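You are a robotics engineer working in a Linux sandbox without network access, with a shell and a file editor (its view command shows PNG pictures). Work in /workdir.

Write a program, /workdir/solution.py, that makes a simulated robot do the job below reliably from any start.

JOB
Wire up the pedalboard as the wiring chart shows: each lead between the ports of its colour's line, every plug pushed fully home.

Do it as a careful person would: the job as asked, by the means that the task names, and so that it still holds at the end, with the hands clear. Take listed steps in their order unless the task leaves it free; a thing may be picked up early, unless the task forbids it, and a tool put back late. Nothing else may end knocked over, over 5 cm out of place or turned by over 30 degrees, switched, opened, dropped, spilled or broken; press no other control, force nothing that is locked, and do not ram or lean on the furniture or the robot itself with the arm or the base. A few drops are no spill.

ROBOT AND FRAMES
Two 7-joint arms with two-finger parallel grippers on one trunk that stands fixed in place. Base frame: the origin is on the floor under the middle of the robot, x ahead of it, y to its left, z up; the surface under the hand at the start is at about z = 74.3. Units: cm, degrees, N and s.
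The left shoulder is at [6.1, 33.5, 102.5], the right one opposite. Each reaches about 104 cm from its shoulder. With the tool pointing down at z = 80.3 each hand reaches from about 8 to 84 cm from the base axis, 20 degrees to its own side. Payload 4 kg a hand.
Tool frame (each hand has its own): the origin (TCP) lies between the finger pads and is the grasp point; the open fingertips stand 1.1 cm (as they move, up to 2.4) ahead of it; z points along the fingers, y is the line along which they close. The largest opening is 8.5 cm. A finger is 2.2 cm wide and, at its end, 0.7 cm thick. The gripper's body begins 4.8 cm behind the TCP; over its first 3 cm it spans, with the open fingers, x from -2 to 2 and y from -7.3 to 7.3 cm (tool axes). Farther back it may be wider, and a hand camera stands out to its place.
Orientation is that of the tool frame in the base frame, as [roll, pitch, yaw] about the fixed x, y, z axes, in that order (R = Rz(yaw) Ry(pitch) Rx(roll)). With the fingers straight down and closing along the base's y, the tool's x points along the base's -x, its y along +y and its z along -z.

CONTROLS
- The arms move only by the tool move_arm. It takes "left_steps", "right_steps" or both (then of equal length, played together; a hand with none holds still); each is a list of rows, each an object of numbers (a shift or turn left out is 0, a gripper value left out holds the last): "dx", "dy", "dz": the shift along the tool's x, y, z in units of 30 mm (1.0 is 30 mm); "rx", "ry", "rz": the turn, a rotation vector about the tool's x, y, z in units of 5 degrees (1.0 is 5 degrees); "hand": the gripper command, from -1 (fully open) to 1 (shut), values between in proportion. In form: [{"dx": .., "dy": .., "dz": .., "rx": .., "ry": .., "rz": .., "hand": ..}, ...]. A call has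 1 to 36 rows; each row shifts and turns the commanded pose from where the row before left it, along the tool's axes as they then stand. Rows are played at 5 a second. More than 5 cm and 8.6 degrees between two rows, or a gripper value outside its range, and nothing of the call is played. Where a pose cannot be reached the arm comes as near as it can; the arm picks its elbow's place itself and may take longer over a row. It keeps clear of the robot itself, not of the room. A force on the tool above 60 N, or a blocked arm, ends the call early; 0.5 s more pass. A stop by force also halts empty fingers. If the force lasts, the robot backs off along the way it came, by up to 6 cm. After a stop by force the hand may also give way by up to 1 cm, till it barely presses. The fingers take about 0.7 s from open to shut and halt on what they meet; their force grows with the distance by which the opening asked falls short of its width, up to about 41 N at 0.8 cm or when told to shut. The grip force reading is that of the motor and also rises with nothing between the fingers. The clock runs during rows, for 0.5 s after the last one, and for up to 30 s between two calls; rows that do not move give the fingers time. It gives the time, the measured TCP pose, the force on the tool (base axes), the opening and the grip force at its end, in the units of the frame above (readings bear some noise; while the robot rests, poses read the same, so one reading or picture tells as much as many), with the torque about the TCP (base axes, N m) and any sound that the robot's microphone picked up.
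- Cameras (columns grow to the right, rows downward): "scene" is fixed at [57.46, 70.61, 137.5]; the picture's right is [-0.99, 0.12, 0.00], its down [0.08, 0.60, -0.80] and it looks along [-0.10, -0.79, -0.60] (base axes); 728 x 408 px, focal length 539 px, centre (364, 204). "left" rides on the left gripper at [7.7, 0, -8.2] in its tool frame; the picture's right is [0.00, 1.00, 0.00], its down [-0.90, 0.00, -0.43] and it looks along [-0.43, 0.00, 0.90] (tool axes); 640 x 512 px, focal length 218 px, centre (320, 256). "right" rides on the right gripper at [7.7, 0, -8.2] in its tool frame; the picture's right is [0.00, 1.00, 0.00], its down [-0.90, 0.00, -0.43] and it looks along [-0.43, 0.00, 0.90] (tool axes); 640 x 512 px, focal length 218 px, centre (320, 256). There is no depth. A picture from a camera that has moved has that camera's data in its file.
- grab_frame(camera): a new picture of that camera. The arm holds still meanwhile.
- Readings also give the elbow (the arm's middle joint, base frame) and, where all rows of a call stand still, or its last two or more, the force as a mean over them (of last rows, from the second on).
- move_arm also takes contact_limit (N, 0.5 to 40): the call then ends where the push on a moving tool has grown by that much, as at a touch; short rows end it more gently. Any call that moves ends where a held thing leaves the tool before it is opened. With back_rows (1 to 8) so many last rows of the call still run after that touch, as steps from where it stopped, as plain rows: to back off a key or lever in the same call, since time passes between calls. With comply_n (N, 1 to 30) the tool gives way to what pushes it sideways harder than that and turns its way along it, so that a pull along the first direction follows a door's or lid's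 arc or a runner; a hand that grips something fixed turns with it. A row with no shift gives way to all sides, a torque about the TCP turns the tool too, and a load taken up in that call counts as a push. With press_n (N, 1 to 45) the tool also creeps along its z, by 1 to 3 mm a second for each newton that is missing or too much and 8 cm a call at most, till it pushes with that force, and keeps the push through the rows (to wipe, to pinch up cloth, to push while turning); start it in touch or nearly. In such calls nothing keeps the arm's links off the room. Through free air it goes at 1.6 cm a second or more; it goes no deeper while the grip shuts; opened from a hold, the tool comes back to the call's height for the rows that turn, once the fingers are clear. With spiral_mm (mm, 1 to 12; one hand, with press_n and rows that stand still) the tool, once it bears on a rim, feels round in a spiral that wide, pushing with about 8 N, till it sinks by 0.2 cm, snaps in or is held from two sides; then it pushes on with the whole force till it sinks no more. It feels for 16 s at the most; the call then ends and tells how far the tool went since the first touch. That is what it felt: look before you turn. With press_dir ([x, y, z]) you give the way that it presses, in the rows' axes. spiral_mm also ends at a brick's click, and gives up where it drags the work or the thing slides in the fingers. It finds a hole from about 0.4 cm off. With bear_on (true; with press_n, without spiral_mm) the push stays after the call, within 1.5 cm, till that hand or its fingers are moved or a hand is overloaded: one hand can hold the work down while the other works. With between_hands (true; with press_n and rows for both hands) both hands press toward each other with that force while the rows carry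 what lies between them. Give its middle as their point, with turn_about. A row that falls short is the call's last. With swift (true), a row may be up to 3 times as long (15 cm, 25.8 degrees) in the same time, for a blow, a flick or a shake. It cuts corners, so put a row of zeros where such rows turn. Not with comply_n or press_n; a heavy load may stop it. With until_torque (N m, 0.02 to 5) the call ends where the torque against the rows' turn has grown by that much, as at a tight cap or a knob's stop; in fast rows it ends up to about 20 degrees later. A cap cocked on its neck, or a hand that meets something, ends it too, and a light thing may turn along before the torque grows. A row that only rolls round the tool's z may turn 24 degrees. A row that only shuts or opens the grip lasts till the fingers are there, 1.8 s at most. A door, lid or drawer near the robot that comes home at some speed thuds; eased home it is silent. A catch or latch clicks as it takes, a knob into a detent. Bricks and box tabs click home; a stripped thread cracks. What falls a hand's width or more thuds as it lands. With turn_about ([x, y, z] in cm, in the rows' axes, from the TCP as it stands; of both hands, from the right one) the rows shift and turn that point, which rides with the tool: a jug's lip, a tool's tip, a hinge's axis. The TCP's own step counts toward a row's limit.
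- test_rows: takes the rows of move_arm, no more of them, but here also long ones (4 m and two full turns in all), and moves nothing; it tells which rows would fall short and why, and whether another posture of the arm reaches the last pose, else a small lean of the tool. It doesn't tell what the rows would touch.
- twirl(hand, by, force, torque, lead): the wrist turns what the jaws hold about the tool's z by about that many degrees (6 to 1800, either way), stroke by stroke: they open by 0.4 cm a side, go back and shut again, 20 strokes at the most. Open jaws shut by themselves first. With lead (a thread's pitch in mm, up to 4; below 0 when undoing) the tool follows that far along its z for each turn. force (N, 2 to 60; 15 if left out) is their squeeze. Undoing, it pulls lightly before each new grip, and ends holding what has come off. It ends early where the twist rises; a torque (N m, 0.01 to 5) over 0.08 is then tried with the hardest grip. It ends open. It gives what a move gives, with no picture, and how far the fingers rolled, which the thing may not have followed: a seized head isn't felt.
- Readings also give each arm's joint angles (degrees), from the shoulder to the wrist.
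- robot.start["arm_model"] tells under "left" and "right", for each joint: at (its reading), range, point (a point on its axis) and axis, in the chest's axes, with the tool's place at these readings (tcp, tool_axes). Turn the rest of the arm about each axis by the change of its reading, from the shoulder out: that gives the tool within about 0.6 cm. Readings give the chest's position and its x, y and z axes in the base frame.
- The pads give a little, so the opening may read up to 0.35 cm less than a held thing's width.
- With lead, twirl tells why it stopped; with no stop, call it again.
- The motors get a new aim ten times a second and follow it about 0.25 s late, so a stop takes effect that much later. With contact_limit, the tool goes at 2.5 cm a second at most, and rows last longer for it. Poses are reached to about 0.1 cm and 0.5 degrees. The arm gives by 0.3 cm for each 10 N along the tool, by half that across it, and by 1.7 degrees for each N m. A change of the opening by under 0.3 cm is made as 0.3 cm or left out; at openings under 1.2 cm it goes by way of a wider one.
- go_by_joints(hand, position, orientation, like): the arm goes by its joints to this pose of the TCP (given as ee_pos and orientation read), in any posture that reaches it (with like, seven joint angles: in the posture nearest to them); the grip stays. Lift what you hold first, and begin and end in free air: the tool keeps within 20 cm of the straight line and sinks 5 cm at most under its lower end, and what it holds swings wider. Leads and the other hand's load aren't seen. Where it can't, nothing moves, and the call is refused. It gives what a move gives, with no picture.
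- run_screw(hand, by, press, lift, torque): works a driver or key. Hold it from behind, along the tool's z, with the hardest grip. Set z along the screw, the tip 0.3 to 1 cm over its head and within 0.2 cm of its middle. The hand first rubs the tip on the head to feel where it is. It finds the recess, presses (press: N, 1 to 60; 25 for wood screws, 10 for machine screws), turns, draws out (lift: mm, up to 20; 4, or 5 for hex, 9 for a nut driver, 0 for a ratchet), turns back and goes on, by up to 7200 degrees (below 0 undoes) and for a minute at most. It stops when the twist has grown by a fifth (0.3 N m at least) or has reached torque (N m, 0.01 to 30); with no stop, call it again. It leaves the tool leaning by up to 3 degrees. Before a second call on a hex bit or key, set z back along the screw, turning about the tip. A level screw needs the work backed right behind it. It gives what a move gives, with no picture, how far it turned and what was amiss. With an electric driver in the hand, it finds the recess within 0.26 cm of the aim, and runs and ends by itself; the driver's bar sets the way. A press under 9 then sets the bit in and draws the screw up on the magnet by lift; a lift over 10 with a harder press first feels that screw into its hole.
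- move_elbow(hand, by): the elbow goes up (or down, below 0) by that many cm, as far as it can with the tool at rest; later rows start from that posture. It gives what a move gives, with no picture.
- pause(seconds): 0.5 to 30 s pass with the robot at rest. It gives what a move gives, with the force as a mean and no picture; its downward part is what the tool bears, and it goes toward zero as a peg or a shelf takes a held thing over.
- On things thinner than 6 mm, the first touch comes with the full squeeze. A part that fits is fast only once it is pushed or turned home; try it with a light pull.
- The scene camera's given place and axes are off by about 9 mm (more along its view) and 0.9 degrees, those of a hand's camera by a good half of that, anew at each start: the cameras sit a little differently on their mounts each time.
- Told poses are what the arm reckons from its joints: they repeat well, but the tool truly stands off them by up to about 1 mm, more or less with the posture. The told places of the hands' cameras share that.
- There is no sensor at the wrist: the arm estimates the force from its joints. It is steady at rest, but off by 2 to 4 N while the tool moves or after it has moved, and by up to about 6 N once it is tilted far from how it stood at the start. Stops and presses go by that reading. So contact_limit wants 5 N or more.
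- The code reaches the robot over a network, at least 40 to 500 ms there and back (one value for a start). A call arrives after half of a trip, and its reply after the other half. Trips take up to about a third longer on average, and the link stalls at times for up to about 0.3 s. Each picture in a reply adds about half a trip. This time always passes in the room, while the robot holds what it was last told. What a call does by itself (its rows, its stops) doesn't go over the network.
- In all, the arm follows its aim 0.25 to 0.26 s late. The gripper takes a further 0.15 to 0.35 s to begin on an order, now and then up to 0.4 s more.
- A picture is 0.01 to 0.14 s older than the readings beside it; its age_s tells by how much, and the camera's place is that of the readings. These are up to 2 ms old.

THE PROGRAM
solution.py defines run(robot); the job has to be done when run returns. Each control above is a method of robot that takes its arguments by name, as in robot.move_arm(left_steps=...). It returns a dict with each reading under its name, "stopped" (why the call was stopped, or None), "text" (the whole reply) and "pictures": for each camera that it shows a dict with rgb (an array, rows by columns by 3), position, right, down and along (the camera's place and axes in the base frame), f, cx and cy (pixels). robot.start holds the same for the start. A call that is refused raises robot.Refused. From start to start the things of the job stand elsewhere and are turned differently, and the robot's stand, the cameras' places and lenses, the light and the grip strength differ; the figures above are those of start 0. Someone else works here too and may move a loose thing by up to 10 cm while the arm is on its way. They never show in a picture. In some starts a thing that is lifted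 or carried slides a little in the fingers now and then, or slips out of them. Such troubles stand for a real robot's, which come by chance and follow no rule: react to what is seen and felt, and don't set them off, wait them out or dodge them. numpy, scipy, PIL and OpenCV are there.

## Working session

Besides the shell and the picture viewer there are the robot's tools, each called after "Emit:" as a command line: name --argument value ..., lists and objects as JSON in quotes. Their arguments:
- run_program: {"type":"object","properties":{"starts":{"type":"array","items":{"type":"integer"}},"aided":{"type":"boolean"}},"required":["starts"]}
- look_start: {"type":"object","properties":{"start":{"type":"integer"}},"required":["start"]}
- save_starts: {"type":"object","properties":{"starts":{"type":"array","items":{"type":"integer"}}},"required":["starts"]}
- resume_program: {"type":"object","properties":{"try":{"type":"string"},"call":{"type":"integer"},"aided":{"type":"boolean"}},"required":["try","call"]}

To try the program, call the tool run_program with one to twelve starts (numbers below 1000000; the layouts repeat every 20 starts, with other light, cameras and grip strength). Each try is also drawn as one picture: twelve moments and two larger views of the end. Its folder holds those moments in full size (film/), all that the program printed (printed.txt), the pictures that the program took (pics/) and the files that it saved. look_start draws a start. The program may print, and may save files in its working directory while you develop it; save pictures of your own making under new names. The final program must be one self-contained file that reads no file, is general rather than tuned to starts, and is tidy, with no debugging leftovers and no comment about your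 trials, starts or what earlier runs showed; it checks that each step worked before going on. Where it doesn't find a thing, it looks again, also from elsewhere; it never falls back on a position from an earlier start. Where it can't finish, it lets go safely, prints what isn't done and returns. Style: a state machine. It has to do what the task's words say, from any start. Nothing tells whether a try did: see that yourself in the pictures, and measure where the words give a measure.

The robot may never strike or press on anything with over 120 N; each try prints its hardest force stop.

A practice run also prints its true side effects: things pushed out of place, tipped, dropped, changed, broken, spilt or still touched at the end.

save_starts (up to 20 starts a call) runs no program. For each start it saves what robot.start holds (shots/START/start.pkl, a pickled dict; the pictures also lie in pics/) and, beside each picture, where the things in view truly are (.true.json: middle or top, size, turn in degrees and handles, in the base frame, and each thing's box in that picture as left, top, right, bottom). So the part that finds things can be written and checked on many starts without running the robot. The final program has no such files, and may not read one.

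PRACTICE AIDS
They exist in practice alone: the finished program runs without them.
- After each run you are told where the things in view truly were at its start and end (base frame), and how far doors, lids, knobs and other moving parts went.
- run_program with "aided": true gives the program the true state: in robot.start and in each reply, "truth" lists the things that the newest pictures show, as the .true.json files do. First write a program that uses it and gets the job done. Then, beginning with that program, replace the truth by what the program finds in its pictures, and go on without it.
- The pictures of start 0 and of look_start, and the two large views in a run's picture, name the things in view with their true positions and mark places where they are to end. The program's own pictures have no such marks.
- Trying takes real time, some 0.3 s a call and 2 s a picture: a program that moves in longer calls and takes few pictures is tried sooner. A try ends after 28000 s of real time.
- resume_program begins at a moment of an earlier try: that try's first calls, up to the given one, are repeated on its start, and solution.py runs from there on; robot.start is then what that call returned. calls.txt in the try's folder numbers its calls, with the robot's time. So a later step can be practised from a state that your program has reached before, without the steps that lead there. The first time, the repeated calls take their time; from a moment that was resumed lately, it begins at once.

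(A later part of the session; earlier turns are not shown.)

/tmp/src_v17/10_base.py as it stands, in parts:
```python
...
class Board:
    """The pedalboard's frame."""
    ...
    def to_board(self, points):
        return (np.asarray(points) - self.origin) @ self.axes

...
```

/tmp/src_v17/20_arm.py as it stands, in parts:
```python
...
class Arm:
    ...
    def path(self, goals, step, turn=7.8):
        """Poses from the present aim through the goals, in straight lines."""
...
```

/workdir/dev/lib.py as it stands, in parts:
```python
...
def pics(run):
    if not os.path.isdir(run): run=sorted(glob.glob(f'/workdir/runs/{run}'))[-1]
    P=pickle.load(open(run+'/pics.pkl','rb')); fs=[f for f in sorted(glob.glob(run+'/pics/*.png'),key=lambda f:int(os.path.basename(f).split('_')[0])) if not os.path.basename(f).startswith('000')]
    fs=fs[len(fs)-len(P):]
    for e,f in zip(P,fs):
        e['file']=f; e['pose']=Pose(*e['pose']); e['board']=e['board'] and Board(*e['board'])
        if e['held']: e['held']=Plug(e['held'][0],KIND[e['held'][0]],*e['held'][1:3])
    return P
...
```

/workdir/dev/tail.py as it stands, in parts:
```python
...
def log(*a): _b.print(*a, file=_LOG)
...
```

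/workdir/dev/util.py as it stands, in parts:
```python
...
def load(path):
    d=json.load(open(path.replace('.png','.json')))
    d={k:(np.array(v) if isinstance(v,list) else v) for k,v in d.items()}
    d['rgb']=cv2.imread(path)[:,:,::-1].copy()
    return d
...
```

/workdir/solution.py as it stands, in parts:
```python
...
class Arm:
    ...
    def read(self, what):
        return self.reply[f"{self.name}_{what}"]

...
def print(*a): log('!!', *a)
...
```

```bash
cd /workdir; cat src/*.py > solution.py; cp solution.py /tmp/final_v2.py; awk 'length>120{print FILENAME": "FNR}' solution.py; python -m pyflakes solution.py 2>&1 | head; python -c "import solution; print(solution.run)"; grep -nE "open\(|pickle|truth|print\(|start [0-9]|TODO|debug" solution.py; wc -l solution.py; python - <<'EOF'
import ast,re
s=open('/workdir/solution.py').read(); t=ast.parse(s)
names=[n.name for n in ast.walk(t) if isinstance(n,(ast.FunctionDef,ast.ClassDef))]+[x.id for n in t.body if isinstance(n,ast.Assign) for x in ast.walk(n.targets[0]) if isinstance(x,ast.Name)]+[a.asname or a.name for n in t.body if isinstance(n,(ast.Import,ast.ImportFrom)) for a in n.names]
print('unused:',[n for n in names if len(re.findall(r'\b'+n+r'\b',s))<2])
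EOF
```

```text
python3.13: No module named pyflakes
<function run at 0x7f1a4dd3e200>
1209:                print(f"Setback in {state.__name__}: {trouble}")
1583:            print("Not done: the pedalboard or its chart could not be made out, and no lead is plugged in.")
1587:        print(f"Not done: {'; '.join(lacking)}." if lacking else "Done: every plug is home in its port.")
1592 solution.py
unused: []
```

Emit:
run_program --starts '[30310,31331,32352,33373,34394,35415,36436,37457,38478,39499]' --aided false

```text
start 30310: the program ran to its end; ended at 505 s after 262 calls; force stops 0; side effects: none; picture: runs/034_start30310/film.png
truly, at the start (base frame, cm): yellow patch lead middle [35.3, 10.7, 74.3]; yellow plug middle [35.3, 31.1, 74.6], turned 8.0 degrees; yellow plug middle [35.6, -9.7, 74.6], turned 21.0 degrees; green patch lead middle [46.6, 12.1, 74.3]; green plug middle [45.6, 32.5, 74.6], turned 14.0 degrees; green plug middle [47.7, -8.2, 74.6], turned 10.0 degrees; red power lead middle [42.6, 2.7, 74.3]; red plug middle [43.5, 25.1, 74.6], turned 70.0 degrees; red plug middle [42.1, -19.7, 74.6], turned 9.0 degrees; white power lead middle [52.4, 5.4, 74.3]; white plug middle [53.4, 27.7, 74.6], turned 11.0 degrees; white plug middle [51.6, -17.0, 74.6], turned 5.0 degrees; wiring chart middle [89.7, 0.6, 91.1], turned -77.0 degrees
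truly, at the end (base frame, cm): yellow patch lead middle [47.7, 9.7, 76.6]; yellow plug middle [59.1, 12.0, 78.5], turned 93.0 degrees; yellow plug middle [59.1, 6.0, 78.5], turned 82.0 degrees; green patch lead middle [47.6, -5.4, 76.6]; green plug middle [59.1, -2.0, 78.5], turned 90.0 degrees; green plug middle [59.1, -9.8, 78.5], turned 84.0 degrees; red power lead middle [47.2, 23.3, 76.0]; red plug middle [58.6, 16.0, 78.4], turned 70.0 degrees; white power lead middle [48.4, 14.3, 76.1]; white plug middle [58.6, 26.3, 78.5], turned 91.0 degrees; white plug middle [58.6, 2.0, 78.5], turned -21.0 degrees; blue duster middle [53.3, -53.1, 76.4], its own corners [[57.3, -51.2, 74.4], [50.9, -43.4, 74.4], [59.6, -52.8, 76.7], [49.5, -64.9, 74.4]], 22% lying open; cleaner bottle middle [38.5, -73.4, 79.4], turned -90.0 degrees; polish bottle middle [47.0, -73.4, 79.4], turned -90.0 degrees; fret oil bottle middle [55.5, -73.4, 79.4], turned -90.0 degrees
Setback in pick: the fingers met something 0.36 cm too high
Done: every plug is home in its port.

start 31331: the program ran to its end; ended at 464 s after 227 calls; force stops 0; side effects: none; picture: runs/034_start31331/film.png
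truly, at the start (base frame, cm): yellow patch lead middle [35.2, 5.8, 74.3]; yellow plug middle [33.6, 26.1, 74.6], turned 12.0 degrees; yellow plug middle [37.1, -14.5, 74.6], turned 25.0 degrees; green patch lead middle [46.1, 9.2, 74.3]; green plug middle [46.3, 29.6, 74.6], turned 11.0 degrees; green plug middle [46.1, -11.2, 74.6], turned 7.0 degrees; red power lead middle [41.6, 6.7, 74.3]; red plug middle [42.8, 29.0, 74.6], turned 70.0 degrees; red plug middle [40.8, -15.7, 74.6], turned 8.0 degrees; white power lead middle [50.7, 1.7, 74.3]; white plug middle [52.1, 24.0, 74.6], turned 10.0 degrees; white plug middle [49.7, -20.6, 74.6], turned 4.0 degrees
truly, at the end (base frame, cm): yellow patch lead middle [47.7, 9.8, 76.7]; yellow plug middle [59.1, 12.0, 78.5], turned -145.0 degrees; yellow plug middle [59.1, 6.0, 78.5], turned 75.0 degrees; green patch lead middle [47.6, -5.3, 76.6]; green plug middle [59.1, -2.0, 78.5], turned -165.0 degrees; green plug middle [59.1, -9.8, 78.5], turned -74.0 degrees; red power lead middle [47.2, 23.3, 76.1]; red plug middle [58.6, 30.7, 78.5], turned 91.0 degrees; red plug middle [58.6, 16.0, 78.5], turned 80.0 degrees; white power lead middle [48.4, 14.5, 76.1]; white plug middle [58.6, 26.3, 78.5], turned 139.0 degrees; white plug middle [58.6, 2.0, 78.5], turned -52.0 degrees; blue duster middle [53.3, -53.1, 76.4], its own corners [[57.3, -51.2, 74.4], [50.9, -43.4, 74.4], [59.6, -52.8, 76.7], [49.5, -64.9, 74.4]], 22% lying open; cleaner bottle middle [38.5, -73.4, 79.4], turned -90.0 degrees; polish bottle middle [47.0, -73.4, 79.4], turned -90.0 degrees; fret oil bottle middle [55.5, -73.4, 79.4], turned -90.0 degrees
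Done: every plug is home in its port.

start 32352: the program ran to its end; ended at 505 s after 246 calls; force stops 0; side effects: none; picture: runs/034_start32352/film.png
truly, at the start (base frame, cm): yellow patch lead middle [31.2, 2.4, 74.3]; yellow plug middle [29.8, 22.8, 74.6], turned 12.0 degrees; yellow plug middle [33.0, -17.9, 74.6], turned 25.0 degrees; green patch lead middle [41.7, -0.7, 74.3]; green plug middle [41.0, 19.7, 74.6], turned 13.0 degrees; green plug middle [42.7, -21.1, 74.6], turned 9.0 degrees; red power lead middle [36.5, 4.9, 74.3]; red plug middle [35.6, 27.2, 74.6], turned 75.0 degrees; red plug middle [37.8, -17.5, 74.6], turned 14.0 degrees; white power lead middle [44.6, 5.7, 74.3]; white plug middle [43.4, 28.0, 74.6], turned 17.0 degrees; white plug middle [46.2, -16.7, 74.6], turned 11.0 degrees; wiring chart middle [82.2, 8.3, 91.1], turned -107.0 degrees
truly, at the end (base frame, cm): yellow patch lead middle [42.7, 4.8, 76.7]; yellow plug middle [54.1, 7.0, 78.5], turned 98.0 degrees; yellow plug middle [54.1, 1.0, 78.5], turned 58.0 degrees; green patch lead middle [42.6, -10.3, 76.8]; green plug middle [54.1, -7.0, 78.5], turned -137.0 degrees; green plug middle [54.1, -14.8, 78.5], turned -96.0 degrees; red power lead middle [42.3, 18.5, 76.0]; red plug middle [53.6, 25.7, 78.5], turned 171.0 degrees; red plug middle [53.6, 11.0, 78.5], turned -11.0 degrees; white power lead middle [43.4, 9.7, 76.0]; white plug middle [53.6, 21.3, 78.5], turned 137.0 degrees; white plug middle [53.6, -3.0, 78.5], turned 54.0 degrees; blue duster middle [48.4, -58.1, 76.4], its own corners [[52.3, -56.2, 74.4], [45.9, -48.4, 74.4], [54.6, -57.8, 76.7], [44.6, -69.9, 74.4]], 22% lying open; polish bottle middle [42.0, -78.4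, 79.4], turned -90.0 degrees; cleaner bottle middle [33.5, -78.4, 79.4], turned -90.0 degrees; fret oil bottle middle [50.5, -78.4, 79.4], turned -90.0 degrees
Done: every plug is home in its port.

start 33373: the program ran to its end; ended at 476 s after 240 calls; force stops 0; side effects: none; picture: runs/034_start33373/film.png
truly, at the start (base frame, cm): yellow patch lead middle [48.1, 1.5, 74.3]; yellow plug middle [48.3, 21.9, 74.6], turned 7.0 degrees; yellow plug middle [48.2, -18.9, 74.6], turned 20.0 degrees; green patch lead middle [56.9, 0.9, 74.3]; green plug middle [56.2, 21.3, 74.6], turned 13.0 degrees; green plug middle [57.7, -19.5, 74.6], turned 9.0 degrees; red power lead middle [51.0, 7.8, 74.3]; red plug middle [50.5, 30.2, 74.6], turned 73.0 degrees; red plug middle [51.8, -14.6, 74.6], turned 12.0 degrees; white power lead middle [63.7, 4.6, 74.3]; white plug middle [61.3, 26.8, 74.6], turned 20.0 degrees; white plug middle [66.3, -17.7, 74.6], turned 14.0 degrees
truly, at the end (base frame, cm): yellow patch lead middle [57.7, 9.7, 76.7]; yellow plug middle [69.1, 12.0, 78.5], turned 95.0 degrees; yellow plug middle [69.1, 6.0, 78.5], turned 63.0 degrees; green patch lead middle [57.6, -5.3, 76.6]; green plug middle [69.1, -2.0, 78.5], turned 94.0 degrees; green plug middle [69.1, -9.8, 78.5], turned -79.0 degrees; red power lead middle [57.2, 23.3, 76.1]; red plug middle [68.5, 30.7, 78.5], turned 92.0 degrees; red plug middle [68.6, 16.0, 78.5], turned -103.0 degrees; white power lead middle [58.4, 14.5, 76.1]; white plug middle [68.6, 26.3, 78.5], turned 90.0 degrees; white plug middle [68.6, 2.0, 78.4], turned 77.0 degrees; cleaner bottle middle [48.5, -73.4, 79.4], turned -90.0 degrees; polish bottle middle [57.0, -73.4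, 79.4], turned -90.0 degrees; blue duster middle [63.4, -53.1, 76.4], its own corners [[67.3, -51.2, 74.4], [60.9, -43.4, 74.4], [69.6, -52.8, 76.7], [59.6, -64.9, 74.4]], 22% lying open; fret oil bottle middle [65.5, -73.4, 79.4], turned -90.0 degrees
Done: every plug is home in its port.

start 34394: the program ran to its end; ended at 551 s after 238 calls; force stops 0; side effects: none; picture: runs/034_start34394/film.png
truly, at the start (base frame, cm): yellow patch lead middle [26.0, -3.0, 74.3]; yellow plug middle [24.2, 17.3, 74.6], turned 13.0 degrees; yellow plug middle [28.2, -23.3, 74.6], turned 26.0 degrees; green patch lead middle [38.2, -2.7, 74.3]; green plug middle [38.7, 17.7, 74.6], turned 10.0 degrees; green plug middle [37.8, -23.0, 74.6], turned 6.0 degrees; red power lead middle [34.2, -1.9, 74.3]; red plug middle [35.3, 20.5, 74.6], turned 70.0 degrees; red plug middle [33.3, -24.3, 74.6], turned 8.0 degrees; white power lead middle [42.7, -6.1, 74.3]; white plug middle [42.0, 16.2, 74.6], turned 16.0 degrees; white plug middle [43.7, -28.5, 74.6], turned 10.0 degrees; wiring chart middle [73.8, -2.2, 91.1], turned -84.0 degrees; blue duster middle [43.4, -63.1, 76.4], its own corners [[47.3, -61.2, 74.4], [40.9, -53.4, 74.4], [49.6, -62.8, 76.7], [39.6, -74.9, 74.4]], 22% lying open
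truly, at the end (base frame, cm): yellow patch lead middle [37.7, -0.2, 76.7]; yellow plug middle [49.1, 2.0, 78.5], turned 108.0 degrees; yellow plug middle [49.1, -4.0, 78.5], turned -74.0 degrees; green patch lead middle [37.6, -15.3, 76.6]; green plug middle [49.1, -12.0, 78.5], turned 91.0 degrees; green plug middle [49.1, -19.8, 78.5], turned 49.0 degrees; red power lead middle [37.4, 13.1, 75.9]; red plug middle [48.6, 20.7, 78.5], turned 90.0 degrees; red plug middle [48.6, 6.0, 78.5], turned -25.0 degrees; white power lead middle [38.4, 4.7, 76.1]; white plug middle [48.6, 16.3, 78.5], turned -73.0 degrees; white plug middle [48.6, -8.0, 78.5], turned -25.0 degrees; blue duster middle [43.4, -63.1, 76.4], its own corners [[47.3, -61.2, 74.4], [40.9, -53.4, 74.4], [49.6, -62.8, 76.7], [39.6, -74.9, 74.4]], 22% lying open; polish bottle middle [37.0, -83.4, 79.4], turned -90.0 degrees; cleaner bottle middle [28.5, -83.4, 79.4], turned -90.0 degrees
Done: every plug is home in its port.

start 35415: the program ran to its end; ended at 910 s after 404 calls; force stops 0; side effects: none; picture: runs/034_start35415/film.png
truly, at the start (base frame, cm): yellow patch lead middle [35.0, -14.5, 74.4]; yellow plug middle [39.4, 5.5, 74.7], turned 80.0 degrees; yellow plug middle [31.1, -34.5, 74.6], turned -8.0 degrees; green patch lead middle [47.1, -4.0, 74.5]; green plug middle [46.7, 16.5, 74.6], turned -167.0 degrees; green plug middle [46.9, -24.4, 74.6], turned 2.0 degrees; red power lead middle [38.6, -6.2, 74.3]; red plug middle [38.5, 16.2, 74.6], turned 175.0 degrees; red plug middle [39.1, -28.5, 74.6], turned 10.0 degrees; white power lead middle [49.4, -14.1, 74.3]; white plug middle [44.0, 7.6, 74.6], turned 24.0 degrees; white plug middle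 [55.0, -35.7, 74.6], turned 23.0 degrees; wiring chart middle [86.4, -3.1, 91.1], turned -96.0 degrees
truly, at the end (base frame, cm): yellow patch lead middle [47.7, -5.3, 76.6]; yellow plug middle [59.1, -3.0, 78.5], turned 94.0 degrees; yellow plug middle [59.1, -9.0, 78.5], turned 78.0 degrees; green patch lead middle [47.6, -20.3, 76.5]; green plug middle [59.1, -17.0, 78.5], turned 91.0 degrees; green plug middle [59.1, -24.8, 78.5], turned -7.0 degrees; red power lead middle [47.2, 8.5, 76.0]; red plug middle [58.6, 15.7, 78.4], turned -167.0 degrees; red plug middle [58.6, 1.0, 78.5], turned 38.0 degrees; white power lead middle [48.4, -0.9, 76.2]; white plug middle [58.6, 11.3, 78.5], turned 90.0 degrees; white plug middle [58.6, -13.0, 78.5], turned 22.0 degrees; blue duster middle [53.4, -68.1, 76.4], its own corners [[57.3, -66.2, 74.4], [50.9, -58.4, 74.4], [59.6, -67.8, 76.7], [49.6, -79.9, 74.4]], 22% lying open; cleaner bottle middle [38.5, -88.4, 79.4], turned -90.0 degrees; fret oil bottle middle [55.5, -88.4, 79.4], turned -90.0 degrees
Setback in pick: the fingers met something 0.74 cm too high
Setback in pick: the fingers have shut to 0.00 cm
Setback in pick: the fingers met something 0.30 cm too high
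Setback in aim: the green lead cannot be taken as it lies
Setback in pick: the fingers met something 0.54 cm too high
Setback in aim: the yellow lead cannot be taken as it lies
Done: every plug is home in its port.

start 36436: the program ran to its end; ended at 700 s after 342 calls; force stops 0; side effects: none; picture: runs/034_start36436/film.png
truly, at the start (base frame, cm): yellow patch lead middle [38.5, 5.5, 74.3]; yellow plug middle [38.3, 25.9, 74.6], turned 9.0 degrees; yellow plug middle [39.0, -14.9, 74.6], turned 22.0 degrees; green patch lead middle [51.7, 10.7, 74.5]; green plug middle [56.0, 30.6, 74.6], turned -11.0 degrees; green plug middle [47.7, -9.3, 74.6], turned 170.0 degrees; red power lead middle [42.9, 3.0, 74.3]; red plug middle [43.0, 25.4, 74.6], turned 73.0 degrees; red plug middle [43.0, -19.3, 74.6], turned 11.0 degrees; white power lead middle [53.4, 2.1, 74.3]; white plug middle [50.3, 24.3, 74.6], turned 50.0 degrees; white plug middle [56.8, -20.0, 74.6], turned 17.0 degrees
truly, at the end (base frame, cm): yellow patch lead middle [47.7, 9.8, 76.7]; yellow plug middle [59.1, 12.0, 78.5], turned 161.0 degrees; yellow plug middle [59.1, 6.0, 78.5], turned 60.0 degrees; green patch lead middle [47.6, -6.3, 77.3]; green plug middle [59.1, -2.0, 78.5], turned -77.0 degrees; green plug middle [59.1, -9.8, 78.5], turned 91.0 degrees; red power lead middle [47.2, 23.2, 76.2]; red plug middle [58.6, 30.7, 78.5], turned 90.0 degrees; red plug middle [58.6, 16.0, 78.5], turned 88.0 degrees; white power lead middle [48.4, 14.5, 76.1]; white plug middle [58.6, 26.3, 78.5], turned -123.0 degrees; white plug middle [58.6, 2.0, 78.5], turned -71.0 degrees; blue duster middle [53.4, -53.1, 76.4], its own corners [[57.3, -51.2, 74.4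], [50.9, -43.4, 74.4], [59.6, -52.8, 76.7], [49.6, -64.9, 74.4]], 22% lying open; cleaner bottle middle [38.5, -73.4, 79.4], turned -90.0 degrees; polish bottle middle [47.0, -73.4, 79.4], turned -90.0 degrees; fret oil bottle middle [55.5, -73.4, 79.4], turned -90.0 degrees
Setback in aim: the green lead cannot be taken as it lies
Done: every plug is home in its port.

start 37457: the program ran to its end; ended at 964 s after 468 calls; force stops 0; side effects: none; picture: runs/034_start37457/film.png
truly, at the start (base frame, cm): yellow patch lead middle [42.6, -9.0, 74.3]; yellow plug middle [43.8, 11.4, 74.6], turned 5.0 degrees; yellow plug middle [41.8, -29.4, 74.6], turned 18.0 degrees; green patch lead middle [56.8, -8.1, 74.5]; green plug middle [57.0, 12.3, 74.6], turned 179.0 degrees; green plug middle [55.7, -28.4, 74.6], turned 14.0 degrees; red power lead middle [57.5, -10.6, 74.3]; red plug middle [65.4, 10.2, 74.6], turned 9.0 degrees; red plug middle [51.2, -32.0, 74.6], turned -18.0 degrees; white power lead middle [61.0, 0.0, 74.3]; white plug middle [62.0, 22.1, 74.6], turned 9.0 degrees; white plug middle [61.0, -22.2, 74.6], turned 9.0 degrees
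truly, at the end (base frame, cm): yellow patch lead middle [57.8, 0.1, 76.4]; yellow plug middle [69.1, 2.0, 78.5], turned 112.0 degrees; yellow plug middle [69.1, -4.0, 78.5], turned 33.0 degrees; green patch lead middle [62.7, -10.1, 78.5]; green plug middle [69.1, -11.9, 78.5], turned 89.0 degrees; green plug middle [69.1, -19.7, 78.5], turned 52.0 degrees; red power lead middle [64.0, 6.5, 79.2]; red plug middle [68.5, 20.5, 78.5], turned 96.0 degrees; red plug middle [68.6, 6.0, 78.5], turned 90.0 degrees; white power lead middle [62.6, 2.0, 77.5]; white plug middle [68.5, 16.2, 78.5], turned -50.0 degrees; white plug middle [68.6, -8.0, 78.5], turned 143.0 degrees; blue duster middle [63.4, -63.1, 76.4], its own corners [[67.3, -61.2, 74.4], [60.9, -53.4, 74.4], [69.6, -62.8, 76.7], [59.6, -74.9, 74.4]], 22% lying open; cleaner bottle middle [48.5, -83.4, 79.4], turned -90.0 degrees; polish bottle middle [57.0, -83.4, 79.4], turned -90.0 degrees
Setback in aim: the green lead cannot be taken as it lies
Setback in aim: the green lead cannot be taken as it lies
Setback in aim: the green lead cannot be taken as it lies
Setback in aim: the green lead cannot be taken as it lies
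Setback in pick: the fingers met something 0.33 cm too high
Setback in pick: the white plug is not seen in the fingers
Done: every plug is home in its port.

start 38478: the program ran to its end; ended at 577 s after 258 calls; force stops 0; side effects: none; picture: runs/034_start38478/film.png
truly, at the start (base frame, cm): yellow patch lead middle [28.0, -5.7, 74.3]; yellow plug middle [28.6, 14.7, 74.6], turned 6.0 degrees; yellow plug middle [27.6, -26.1, 74.6], turned 19.0 degrees; green patch lead middle [42.6, 1.3, 74.3]; green plug middle [41.7, 21.7, 74.6], turned 14.0 degrees; green plug middle [43.7, -19.0, 74.6], turned 10.0 degrees; red power lead middle [36.8, -2.7, 74.3]; red plug middle [33.8, 19.5, 74.6], turned 81.0 degrees; red plug middle [40.2, -24.8, 74.6], turned 19.0 degrees; white power lead middle [48.2, 1.6, 74.3]; white plug middle [47.7, 24.0, 74.6], turned 15.0 degrees; white plug middle [49.0, -20.8, 74.6], turned 9.0 degrees; wiring chart middle [81.4, 1.3, 91.1], turned -81.0 degrees
truly, at the end (base frame, cm): yellow patch lead middle [42.7, 4.8, 76.6]; yellow plug middle [54.1, 7.0, 78.5], turned 105.0 degrees; yellow plug middle [54.1, 1.0, 78.5], turned 74.0 degrees; green patch lead middle [42.6, -10.3, 76.6]; green plug middle [54.1, -7.0, 78.5], turned 96.0 degrees; green plug middle [54.1, -14.8, 78.5], turned -5.0 degrees; red power lead middle [42.2, 18.2, 76.1]; red plug middle [53.6, 25.7, 78.5], turned 91.0 degrees; red plug middle [53.6, 11.0, 78.5], turned 8.0 degrees; white power lead middle [43.4, 9.4, 76.1]; white plug middle [53.6, 21.3, 78.5], turned 91.0 degrees; white plug middle [53.6, -3.0, 78.5], turned -73.0 degrees; blue duster middle [48.4, -58.1, 76.4], its own corners [[52.3, -56.2, 74.4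], [45.9, -48.4, 74.4], [54.6, -57.8, 76.7], [44.6, -69.9, 74.4]], 22% lying open; polish bottle middle [42.0, -78.4, 79.4], turned -90.0 degrees; cleaner bottle middle [33.5, -78.4, 79.4], turned -90.0 degrees; fret oil bottle middle [50.5, -78.4, 79.4], turned -90.0 degrees
Setback in pick: the fingers met something 0.28 cm too high
Done: every plug is home in its port.

start 39499: the program ran to its end; ended at 481 s after 230 calls; force stops 0; side effects: none; picture: runs/034_start39499/film.png
truly, at the start (base frame, cm): yellow patch lead middle [40.6, 5.6, 74.3]; yellow plug middle [41.2, 26.0, 74.6], turned 6.0 degrees; yellow plug middle [40.3, -14.8, 74.6], turned 19.0 degrees; green patch lead middle [53.6, 9.2, 74.3]; green plug middle [53.8, 29.6, 74.6], turned 11.0 degrees; green plug middle [53.5, -11.2, 74.6], turned 7.0 degrees; red power lead middle [47.2, 9.0, 74.3]; red plug middle [50.5, 31.1, 74.6], turned 64.0 degrees; red plug middle [44.1, -13.2, 74.6], turned 3.0 degrees; white power lead middle [57.6, 5.5, 74.3]; white plug middle [58.8, 27.8, 74.6], turned 11.0 degrees; white plug middle [56.7, -16.9, 74.6], turned 5.0 degrees
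truly, at the end (base frame, cm): yellow patch lead middle [52.7, 9.8, 76.7]; yellow plug middle [64.1, 12.0, 78.5], turned -160.0 degrees; yellow plug middle [64.1, 6.0, 78.5], turned -87.0 degrees; green patch lead middle [52.6, -5.3, 76.6]; green plug middle [64.1, -2.0, 78.5], turned 90.0 degrees; green plug middle [64.0, -9.8, 78.5], turned 86.0 degrees; red power lead middle [52.2, 23.4, 76.0]; red plug middle [63.5, 30.7, 78.4], turned 93.0 degrees; red plug middle [63.6, 16.0, 78.5], turned 85.0 degrees; white power lead middle [53.4, 14.5, 76.0]; white plug middle [63.6, 26.3, 78.5], turned 92.0 degrees; white plug middle [63.6, 2.0, 78.4], turned 14.0 degrees; cleaner bottle middle [43.5, -73.4, 79.4], turned -90.0 degrees; blue duster middle [58.4, -53.1, 76.4], its own corners [[62.3, -51.2, 74.4], [55.9, -43.4, 74.4], [64.6, -52.8, 76.7], [54.6, -64.9, 74.4]], 22% lying open; polish bottle middle [52.0, -73.4, 79.4], turned -90.0 degrees; fret oil bottle middle [60.5, -73.4, 79.4], turned -90.0 degrees
Done: every plug is home in its port.
```

```bash
cd /workdir/dev; cat fin.py | head -20; cat po.py; python fin.py '034*'; python po.py '034*37457'; python - <<'EOF'
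import glob,os,cv2,numpy as np
ims=[]
for r in ('30310','37457'):
    fs=sorted(glob.glob(f'/workdir/runs/034_start{r}/pics/*.png'),key=lambda f:int(os.path.basename(f).split('_')[0]))[-3:]
    ims.append(np.hstack([cv2.imread(f)[0:300,60:580] for f in fs]))
cv2.imwrite('/tmp/m2.png',np.vstack(ims))
EOF
```

```text
# final inspection measures of runs without logs
from post import *
R=[]
for run in sorted(glob.glob('/workdir/runs/'+sys.argv[1])):
    b,fs,V=recal(run); sc=Scene(b,W); vs=[V(f) for f in fs[-3:]]
    r=[protrusion_in(vs,sc.plug_in(p)) for p in ['POWER 1','POWER 2','FUZZ DC','ECHO DC','FUZZ OUT','ECHO IN','ECHO OUT','AMP INPUT']]
    print(run[-5:],'x err %.2f'%((b.origin[0]-49.73+2.5)%5-2.5),' '.join('   -  ' if x is None else '%5.2f '%x for x in r))
# ortho views of all high survey pictures of a run without logs
from post import *
run=glob.glob('/workdir/runs/'+sys.argv[1])[-1]; b,fs,V=recal(run)
lo,hi=(int(sys.argv[2]),int(sys.argv[3])) if len(sys.argv)>2 else (0,9999)
ims=[]
for f in fs[11:]:
    n=int(os.path.basename(f).split('_')[0])
    if not lo<=n<=hi: continue
    v=V(f); e=b.to_board(v.eye)
    if e[2]>26 and e[1]>0 and -16<e[0]<-10:
        ims.append(label(u8(v.sample(grid(b.to_base([0,0,-4.1]),b.axes[:,0],b.axes[:,1],np.arange(3,-36,-0.14),np.arange(31,-38,-0.14)))),str(n)))
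while len(ims)%4: ims.append(ims[0]*0)
cv2.imwrite('/tmp/m0.png',np.vstack([np.hstack(ims[i:i+4]) for i in range(0,len(ims),4)])[...,::-1]); print(len(ims))
30310 x err 0.04 -0.04  -0.07   0.02  -0.10  -0.08  -0.08  -0.12  -0.11 
31331 x err 0.06 -0.04  -0.06   0.02  -0.00  -0.06  -0.06  -0.05  -0.05 
32352 x err 0.00  0.02  -0.01   0.04  -0.04  -0.04  -0.04  -0.05  -0.10 
33373 x err 0.08  0.02  -0.05  -0.02   0.02  -0.04  -0.04  -0.04  -0.06 
34394 x err 0.01  0.04  -0.05   0.04  -0.04  -0.04  -0.04  -0.09  -0.10 
35415 x err 0.08 -0.00  -0.09   0.02  -0.04  -0.06  -0.06  -0.07  -0.08 
36436 x err 0.00 -0.05  -0.08  -0.02  -0.06  -0.08  -0.08  -0.06  -0.07 
37457 x err 0.02    -   -0.12  -0.06  -0.12  -0.12  -0.09  -0.15  -0.14 
38478 x err -0.00 -0.01  -0.08  -0.02  -0.06  -0.06  -0.06  -0.07  -0.09 
39499 x err -0.04  0.04  -0.05   0.02   0.02  -0.06  -0.06  -0.10   0.01 
24
```

View /tmp/m2.png

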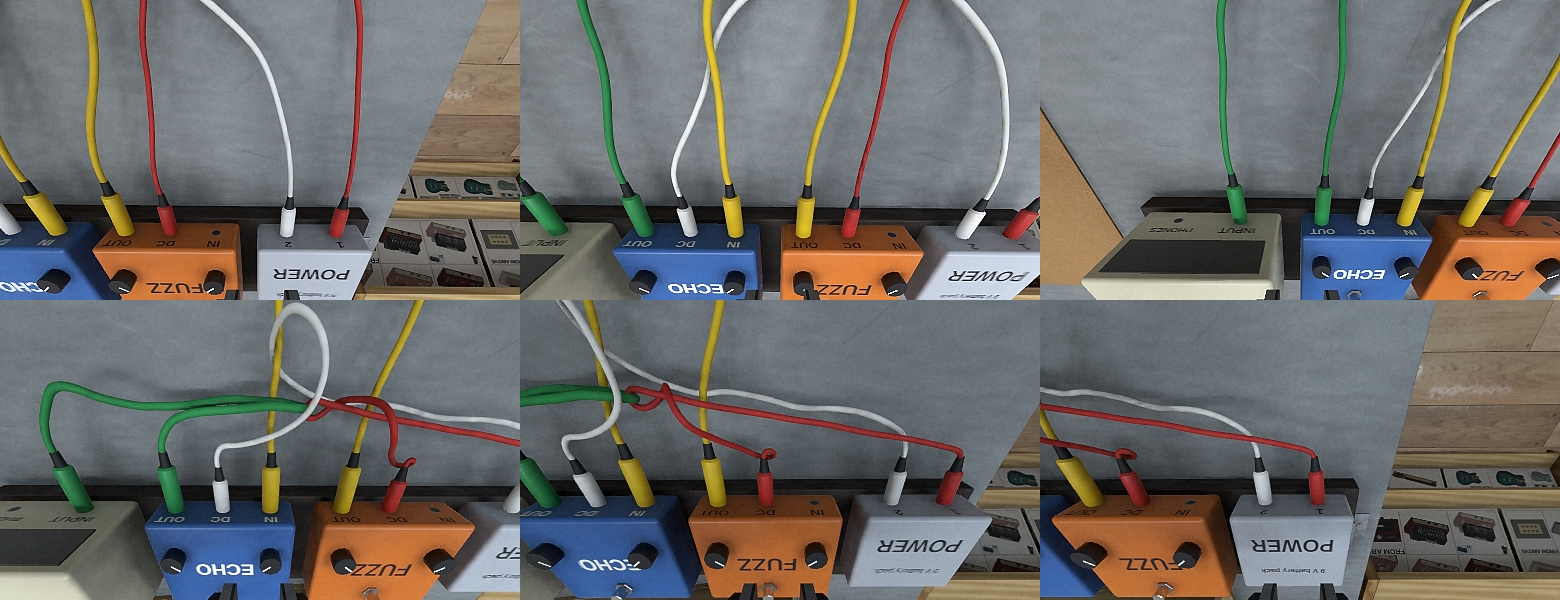

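View /tmp/m0.png

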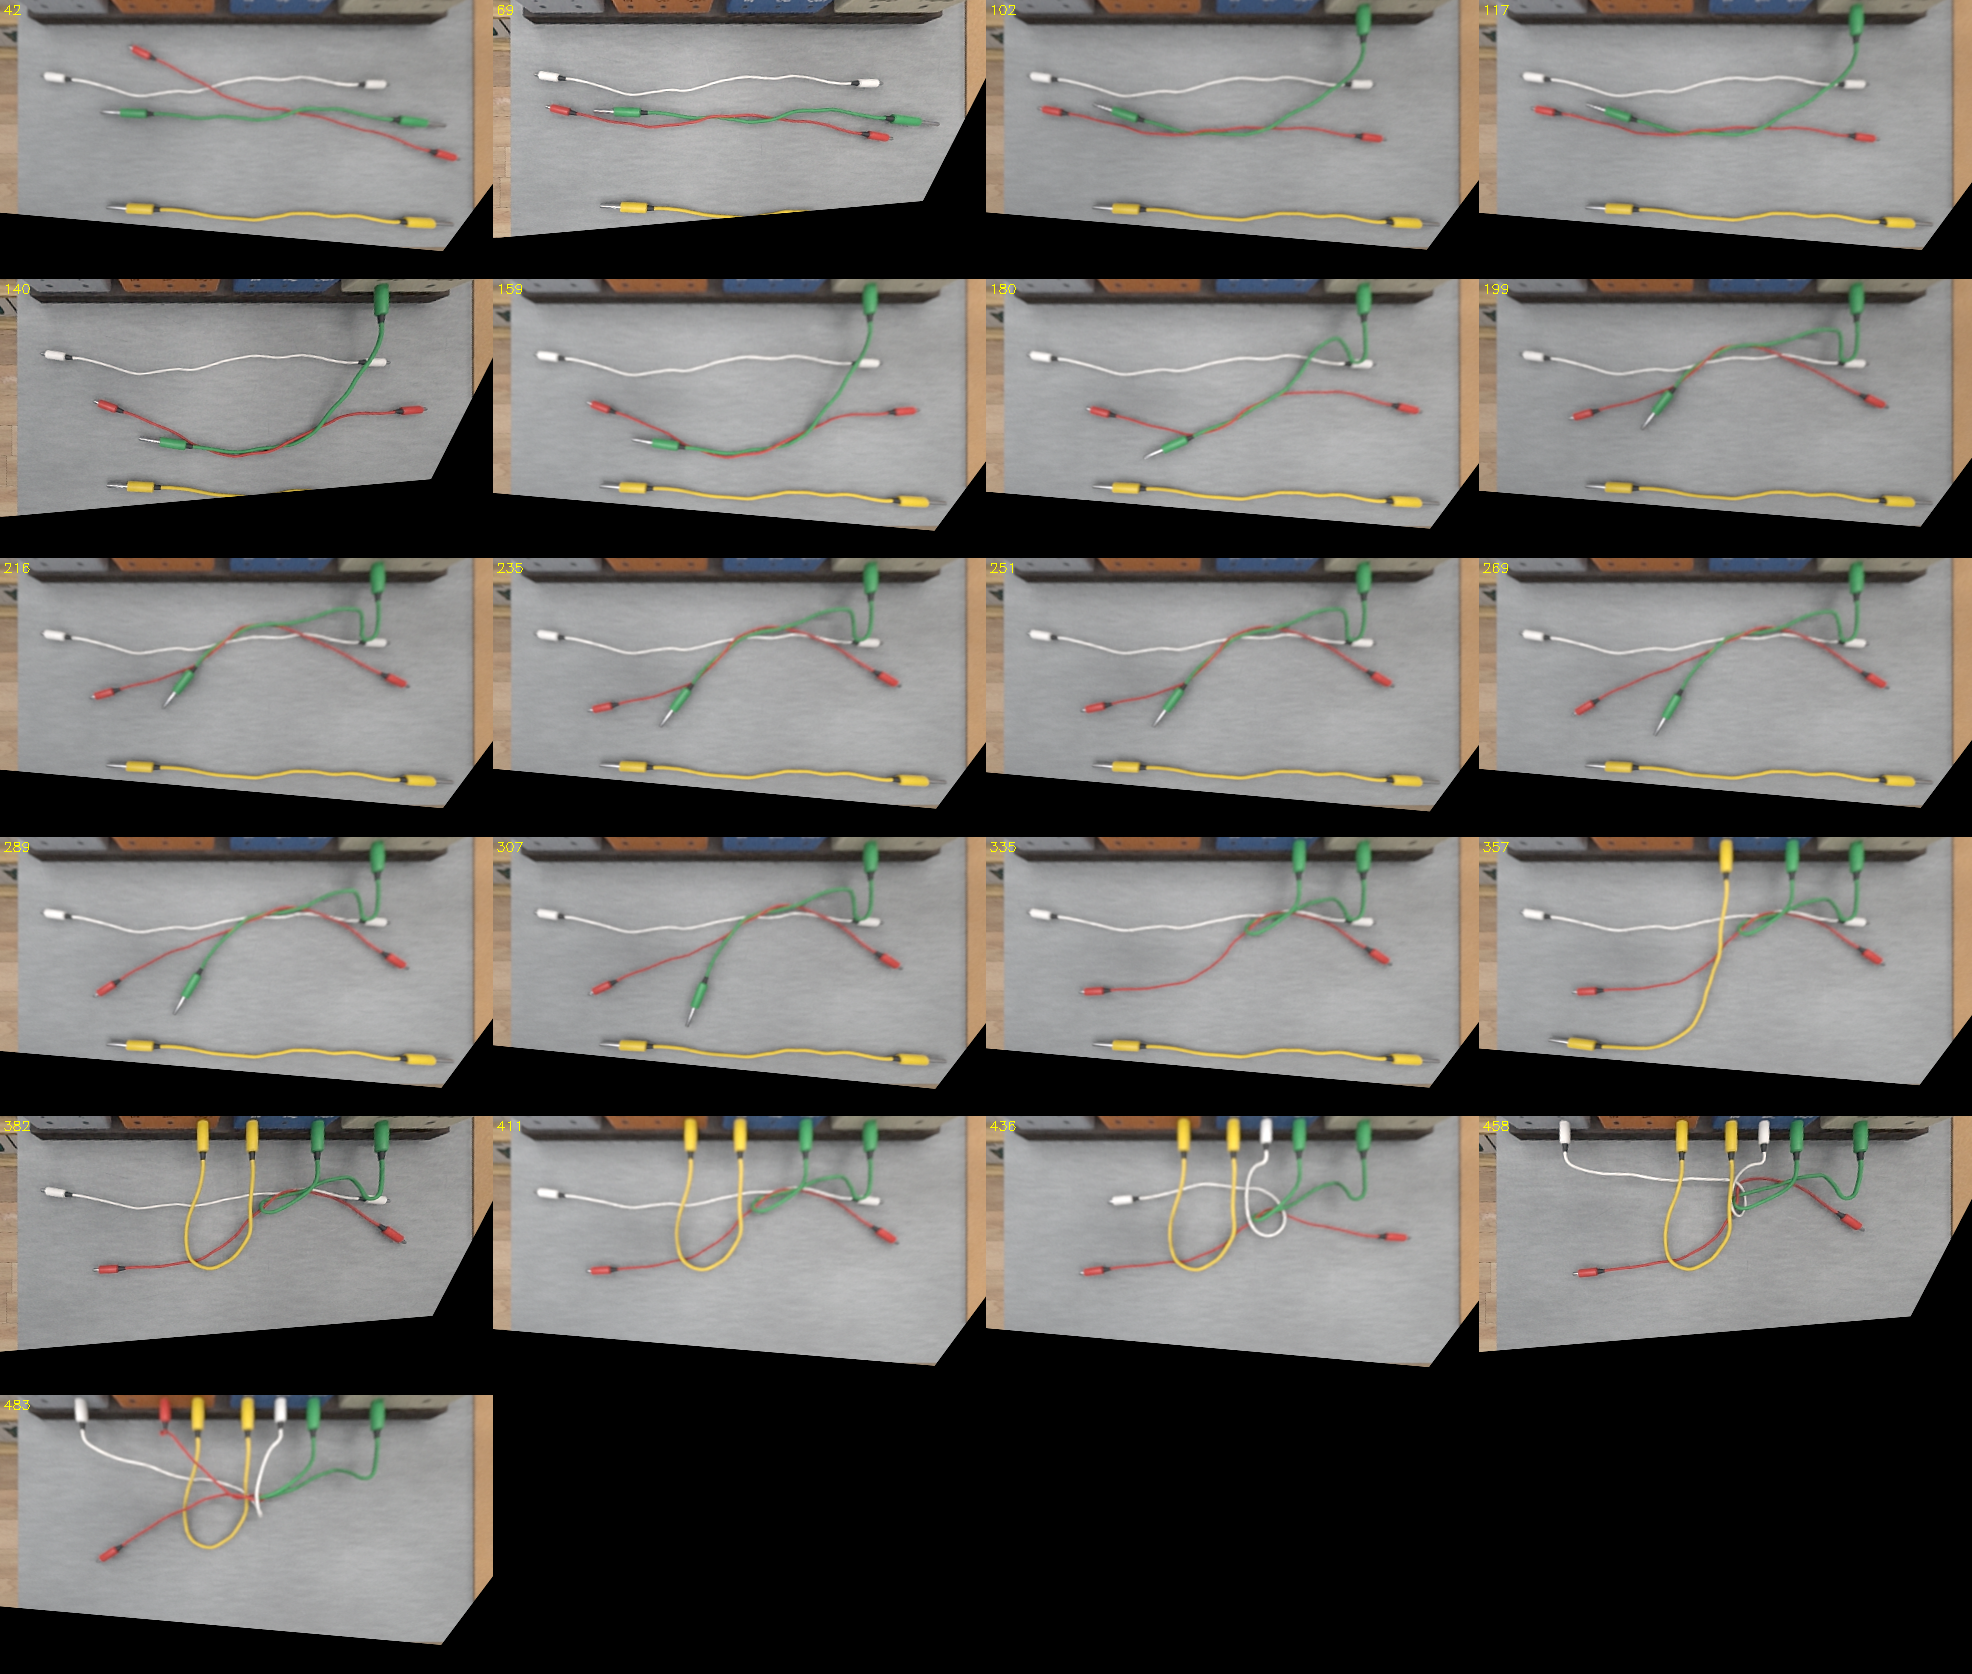

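```bash
cd /workdir; cat > dev/links.py <<'EOF'
exec(open('/workdir/dev/lib.py').read())
import re
nom={'green':(-12.1,-14.3),'yellow':(-12.0,0.8),'white':(-11.3,5.4),'red':(-12.5,14.3)}
for d in sorted(glob.glob('/workdir/runs/'+sys.argv[1])):
    try: P=pickle.load(open(d+'/pics.pkl','rb'))
    except: continue
    e=P[-1]
    if not e['truth'] or e['tag']!='inspect': continue
    b=Board(*e['board']); dev={}
    for f in P[-3:]:
        for t in f['truth'] or []:
            if 'lead' in t['name']:
                c=t['name'].split()[0]; dev[c]=b.to_board(t['centre'])[:2]-nom[c]
    bad={c:v.round(1) for c,v in dev.items() if np.linalg.norm(v)>1.6}
    ins=[]
    for l in open(d+'/log.txt'):
        if l.startswith('  aimed') and l.split()[1]!='tug' and l.split()[3][0] in 'rw':
            v=[float(x) for x in re.search(r'\[(.*?)\]',l).group(1).split()]
            if v[0]>-19 and -18.8<v[1]<-11: ins.append(l.split()[1]+l.split()[3][0]+str(v[:2]))
    if bad or ins: print(d.split('/')[-1].ljust(15),'L%d'%(int(d.split('start')[1])%20),bad,ins)
EOF
python dev/links.py '0[23]*'; for r in 032_start9200 032_start9207 030_start8007 030_start8000 030_start20100 030_start27247; do echo $r; grep -h -m1 loose runs/$r/log.txt | sed 's/ p0 s[0-9.]*//g; s/ -3.[0-9]*\]/]/g' | cut -c1-260; grep -h PLAN runs/$r/log.txt | head -4 | cut -c1-150; done
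```

```text
026_start7004   L4 {} ['plugw[-13.05, -12.56]']
030_start8007   L7 {'green': array([2.8, 4.4]), 'red': array([ 4.9, -7. ])} []
030_start8017   L17 {'green': array([3.7, 5.3]), 'red': array([ 4.8, -6.6]), 'white': array([ 1.2, -2. ])} []
031_start8117   L17 {'green': array([4.4, 5.3]), 'red': array([ 5.6, -6.9]), 'white': array([ 1.4, -2.9])} []
032_start9206   L6 {'green': array([ 0.8, -2.5])} []
033_start9216   L16 {'white': array([ 1.8, -3.4])} []
033_start9217   L17 {'green': array([4.2, 5.5]), 'red': array([ 5.5, -6.5]), 'white': array([ 1.2, -2.5])} []
032_start9200
  loose g[-14.36  20.38 ] h91 | g[-13.36 -18.09 ] h-88 | y[-27.92  15.15 ] h98 | y[-22.55 -23.15 ] h-83 | w[-4.41 14.02] h90 | w[ -3.33 -30.56 ] h-88 | r[-11.46  12.91 ] h91 | r[ -9.76 -31.49 ] h-88
  PLAN relay right w[ -3.33 -30.56  -3.95] h-88 p0 s0.98 heading -88 roll 20 gap 1.7 -> ECHO DC (array([-12.5 , -27.  ,  -2.11]), -88)
  PLAN relay left w[-4.49 15.54 -3.95] h92 p0 s0.95 heading 92 roll -8 gap 1.7 -> POWER 2 (array([-9.5 , 18.  , -2.11]), 92)
  PLAN plug right g[-13.31 -18.08  -3.85] h-88 p0 s0.91 heading -88 roll 0 gap 2.4 -> AMP INPUT None
  PLAN plug left g[-16.64  10.76  -3.85] h85 p0 s0.92 heading 85 roll 0 gap 2.4 -> ECHO OUT None
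032_start9207
  loose g[-15.99  12.27 ] h105 | g[-11.77 -25.92 ] h-87 | y[-25.2   18.53 ] h95 | y[-21.34 -19.77 ] h-84 | w[-10.48 -19.53 ] h-106 | w[-14.76  23.67 ] h103 | r[-6.44 13.76] h95 | r[ -2.5  -30.44 ] h-82
  PLAN tug right r[ -3.85 -12.64  -4.31] h-80 p0 s0.00 heading -80 roll 8 gap 1.2 -> FUZZ DC (array([-11.17,  -8.7 ,  -1.95]), -80)
  PLAN tug right r[ -3.82 -12.71  -4.31] h-81 p0 s0.00 heading -81 roll 8 gap 1.2 -> FUZZ DC (array([-11.15,  -8.77,  -1.95]), -81)
  PLAN relay right r[ -4.52 -25.36  -3.95] h-61 p0 s0.80 heading -61 roll 16 gap 1.7 -> FUZZ DC (array([ -9.5 , -31.5 ,  -2.11]), -61)
  PLAN plug right g[-11.76 -25.95  -3.85] h-87 p0 s0.80 heading -87 roll 0 gap 2.4 -> AMP INPUT None
030_start8007
  loose g[-16.02  12.27 ] h105 | g[-11.74 -25.87 ] h-87 | y[-25.23  18.5  ] h96 | y[-21.3  -19.78 ] h-84 | w[-10.47 -19.51 ] h-107 | w[-14.82  23.59 ] h103 | r[-6.47 13.79] h94 | r[ -2.45 -30.4  ] h-84
  PLAN tug right r[-5.85 -2.87 -4.31] h-84 p0 s0.00 heading -84 roll 0 gap 1.5 -> FUZZ DC (array([-11.86,   2.12,  -2.11]), -84)
  PLAN relay right r[ -3.67 -24.56  -3.95] h-72 p0 s0.89 heading -72 roll 24 gap 1.7 -> FUZZ DC (array([-17.  , -22.5 ,  -2.11]), -72)
  PLAN plug right g[-11.73 -25.87  -3.85] h-87 p0 s0.89 heading -87 roll 0 gap 2.4 -> AMP INPUT None
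  PLAN plug right g[-15.95  11.61  -3.85] h87 p0 s0.94 heading -93 roll 0 gap 2.4 -> ECHO OUT None
030_start8000
  loose g[-14.31  20.37 ] h91 | g[-13.31 -18.07 ] h-88 | y[-27.84  15.14 ] h97 | y[-22.51 -23.03 ] h-82 | w[-4.38 14.03] h91 | w[ -3.29 -30.58 ] h-88 | r[-11.4   12.93 ] h92 | r[ -9.72 -31.45 ] h-86
  PLAN relay right w[ -3.29 -30.58  -3.95] h-88 p0 s0.94 heading -88 roll 24 gap 1.7 -> ECHO DC (array([-14.  , -25.5 ,  -2.11]), -88)
  PLAN relay left w[-4.4  16.12 -3.95] h95 p0 s0.97 heading 95 roll -12 gap 1.7 -> POWER 2 (array([-9.5 , 18.  , -2.11]), 95)
  PLAN tug left g[-13.4  -12.37  -4.22] h-93 p0 s0.00 heading 87 roll 0 gap 1.7 -> AMP INPUT (array([-16.4 , -12.37,  -2.11]), 87)
  PLAN plug right g[-16.53 -18.33  -3.85] h-91 p0 s0.94 heading -91 roll 0 gap 2.4 -> AMP INPUT None
030_start20100
  loose g[-14.3   20.33 ] h91 | g[-13.33 -18.07 ] h-88 | y[-27.84  15.15 ] h98 | y[-22.53 -23.06 ] h-81 | w[-4.34 14.05] h91 | w[ -3.3  -30.74 ] h-87 | r[-11.39  12.87 ] h92 | r[ -9.73 -31.54 ] h-86
  PLAN relay right w[ -3.3  -30.74  -3.95] h-87 p0 s0.95 heading -87 roll 20 gap 1.7 -> ECHO DC (array([-14.  , -25.5 ,  -2.11]), -87)
  PLAN relay right w[-4.05 16.19 -3.95] h98 p0 s0.98 heading -262 roll -12 gap 1.7 -> POWER 2 (array([-9.5 , 18.  , -2.11]), -262)
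  PLAN tug right g[-13.38 -12.39  -4.22] h-94 p0 s0.00 heading -94 roll 0 gap 1.7 -> AMP INPUT (array([-16.38, -11.38,  -2.11]), -94)
  PLAN plug right g[-16.6  -17.03  -3.85] h-93 p0 s0.87 heading -93 roll 0 gap 2.4 -> AMP INPUT None
030_start27247
  loose g[-16.01  12.24 ] h105 | g[-11.83 -25.95 ] h-87 | y[-25.24  18.52 ] h96 | y[-21.4  -19.77 ] h-84 | w[-10.57 -19.56 ] h-106 | w[-14.81  23.61 ] h103 | r[-6.48 13.75] h95 | r[ -2.54 -30.52 ] h-84
  PLAN tug right r[ -3.86 -12.73  -4.31] h-81 p0 s0.00 heading -81 roll 8 gap 1.2 -> FUZZ DC (array([-11.18,  -8.78,  -1.95]), -81)
  PLAN relay right r[ -4.76 -25.23  -3.95] h-61 p0 s0.81 heading -61 roll 16 gap 1.7 -> FUZZ DC (array([ -9.5 , -31.5 ,  -2.11]), -61)
  PLAN plug right g[-11.83 -25.95  -3.85] h-87 p0 s0.82 heading -87 roll 0 gap 2.4 -> AMP INPUT None
  PLAN relay right g[-11.88 -25.94  -3.85] h-86 p0 s0.82 heading -86 roll 0 gap 2.4 -> AMP INPUT (array([-15.5 , -24.  ,  -2.11]), -86)
```

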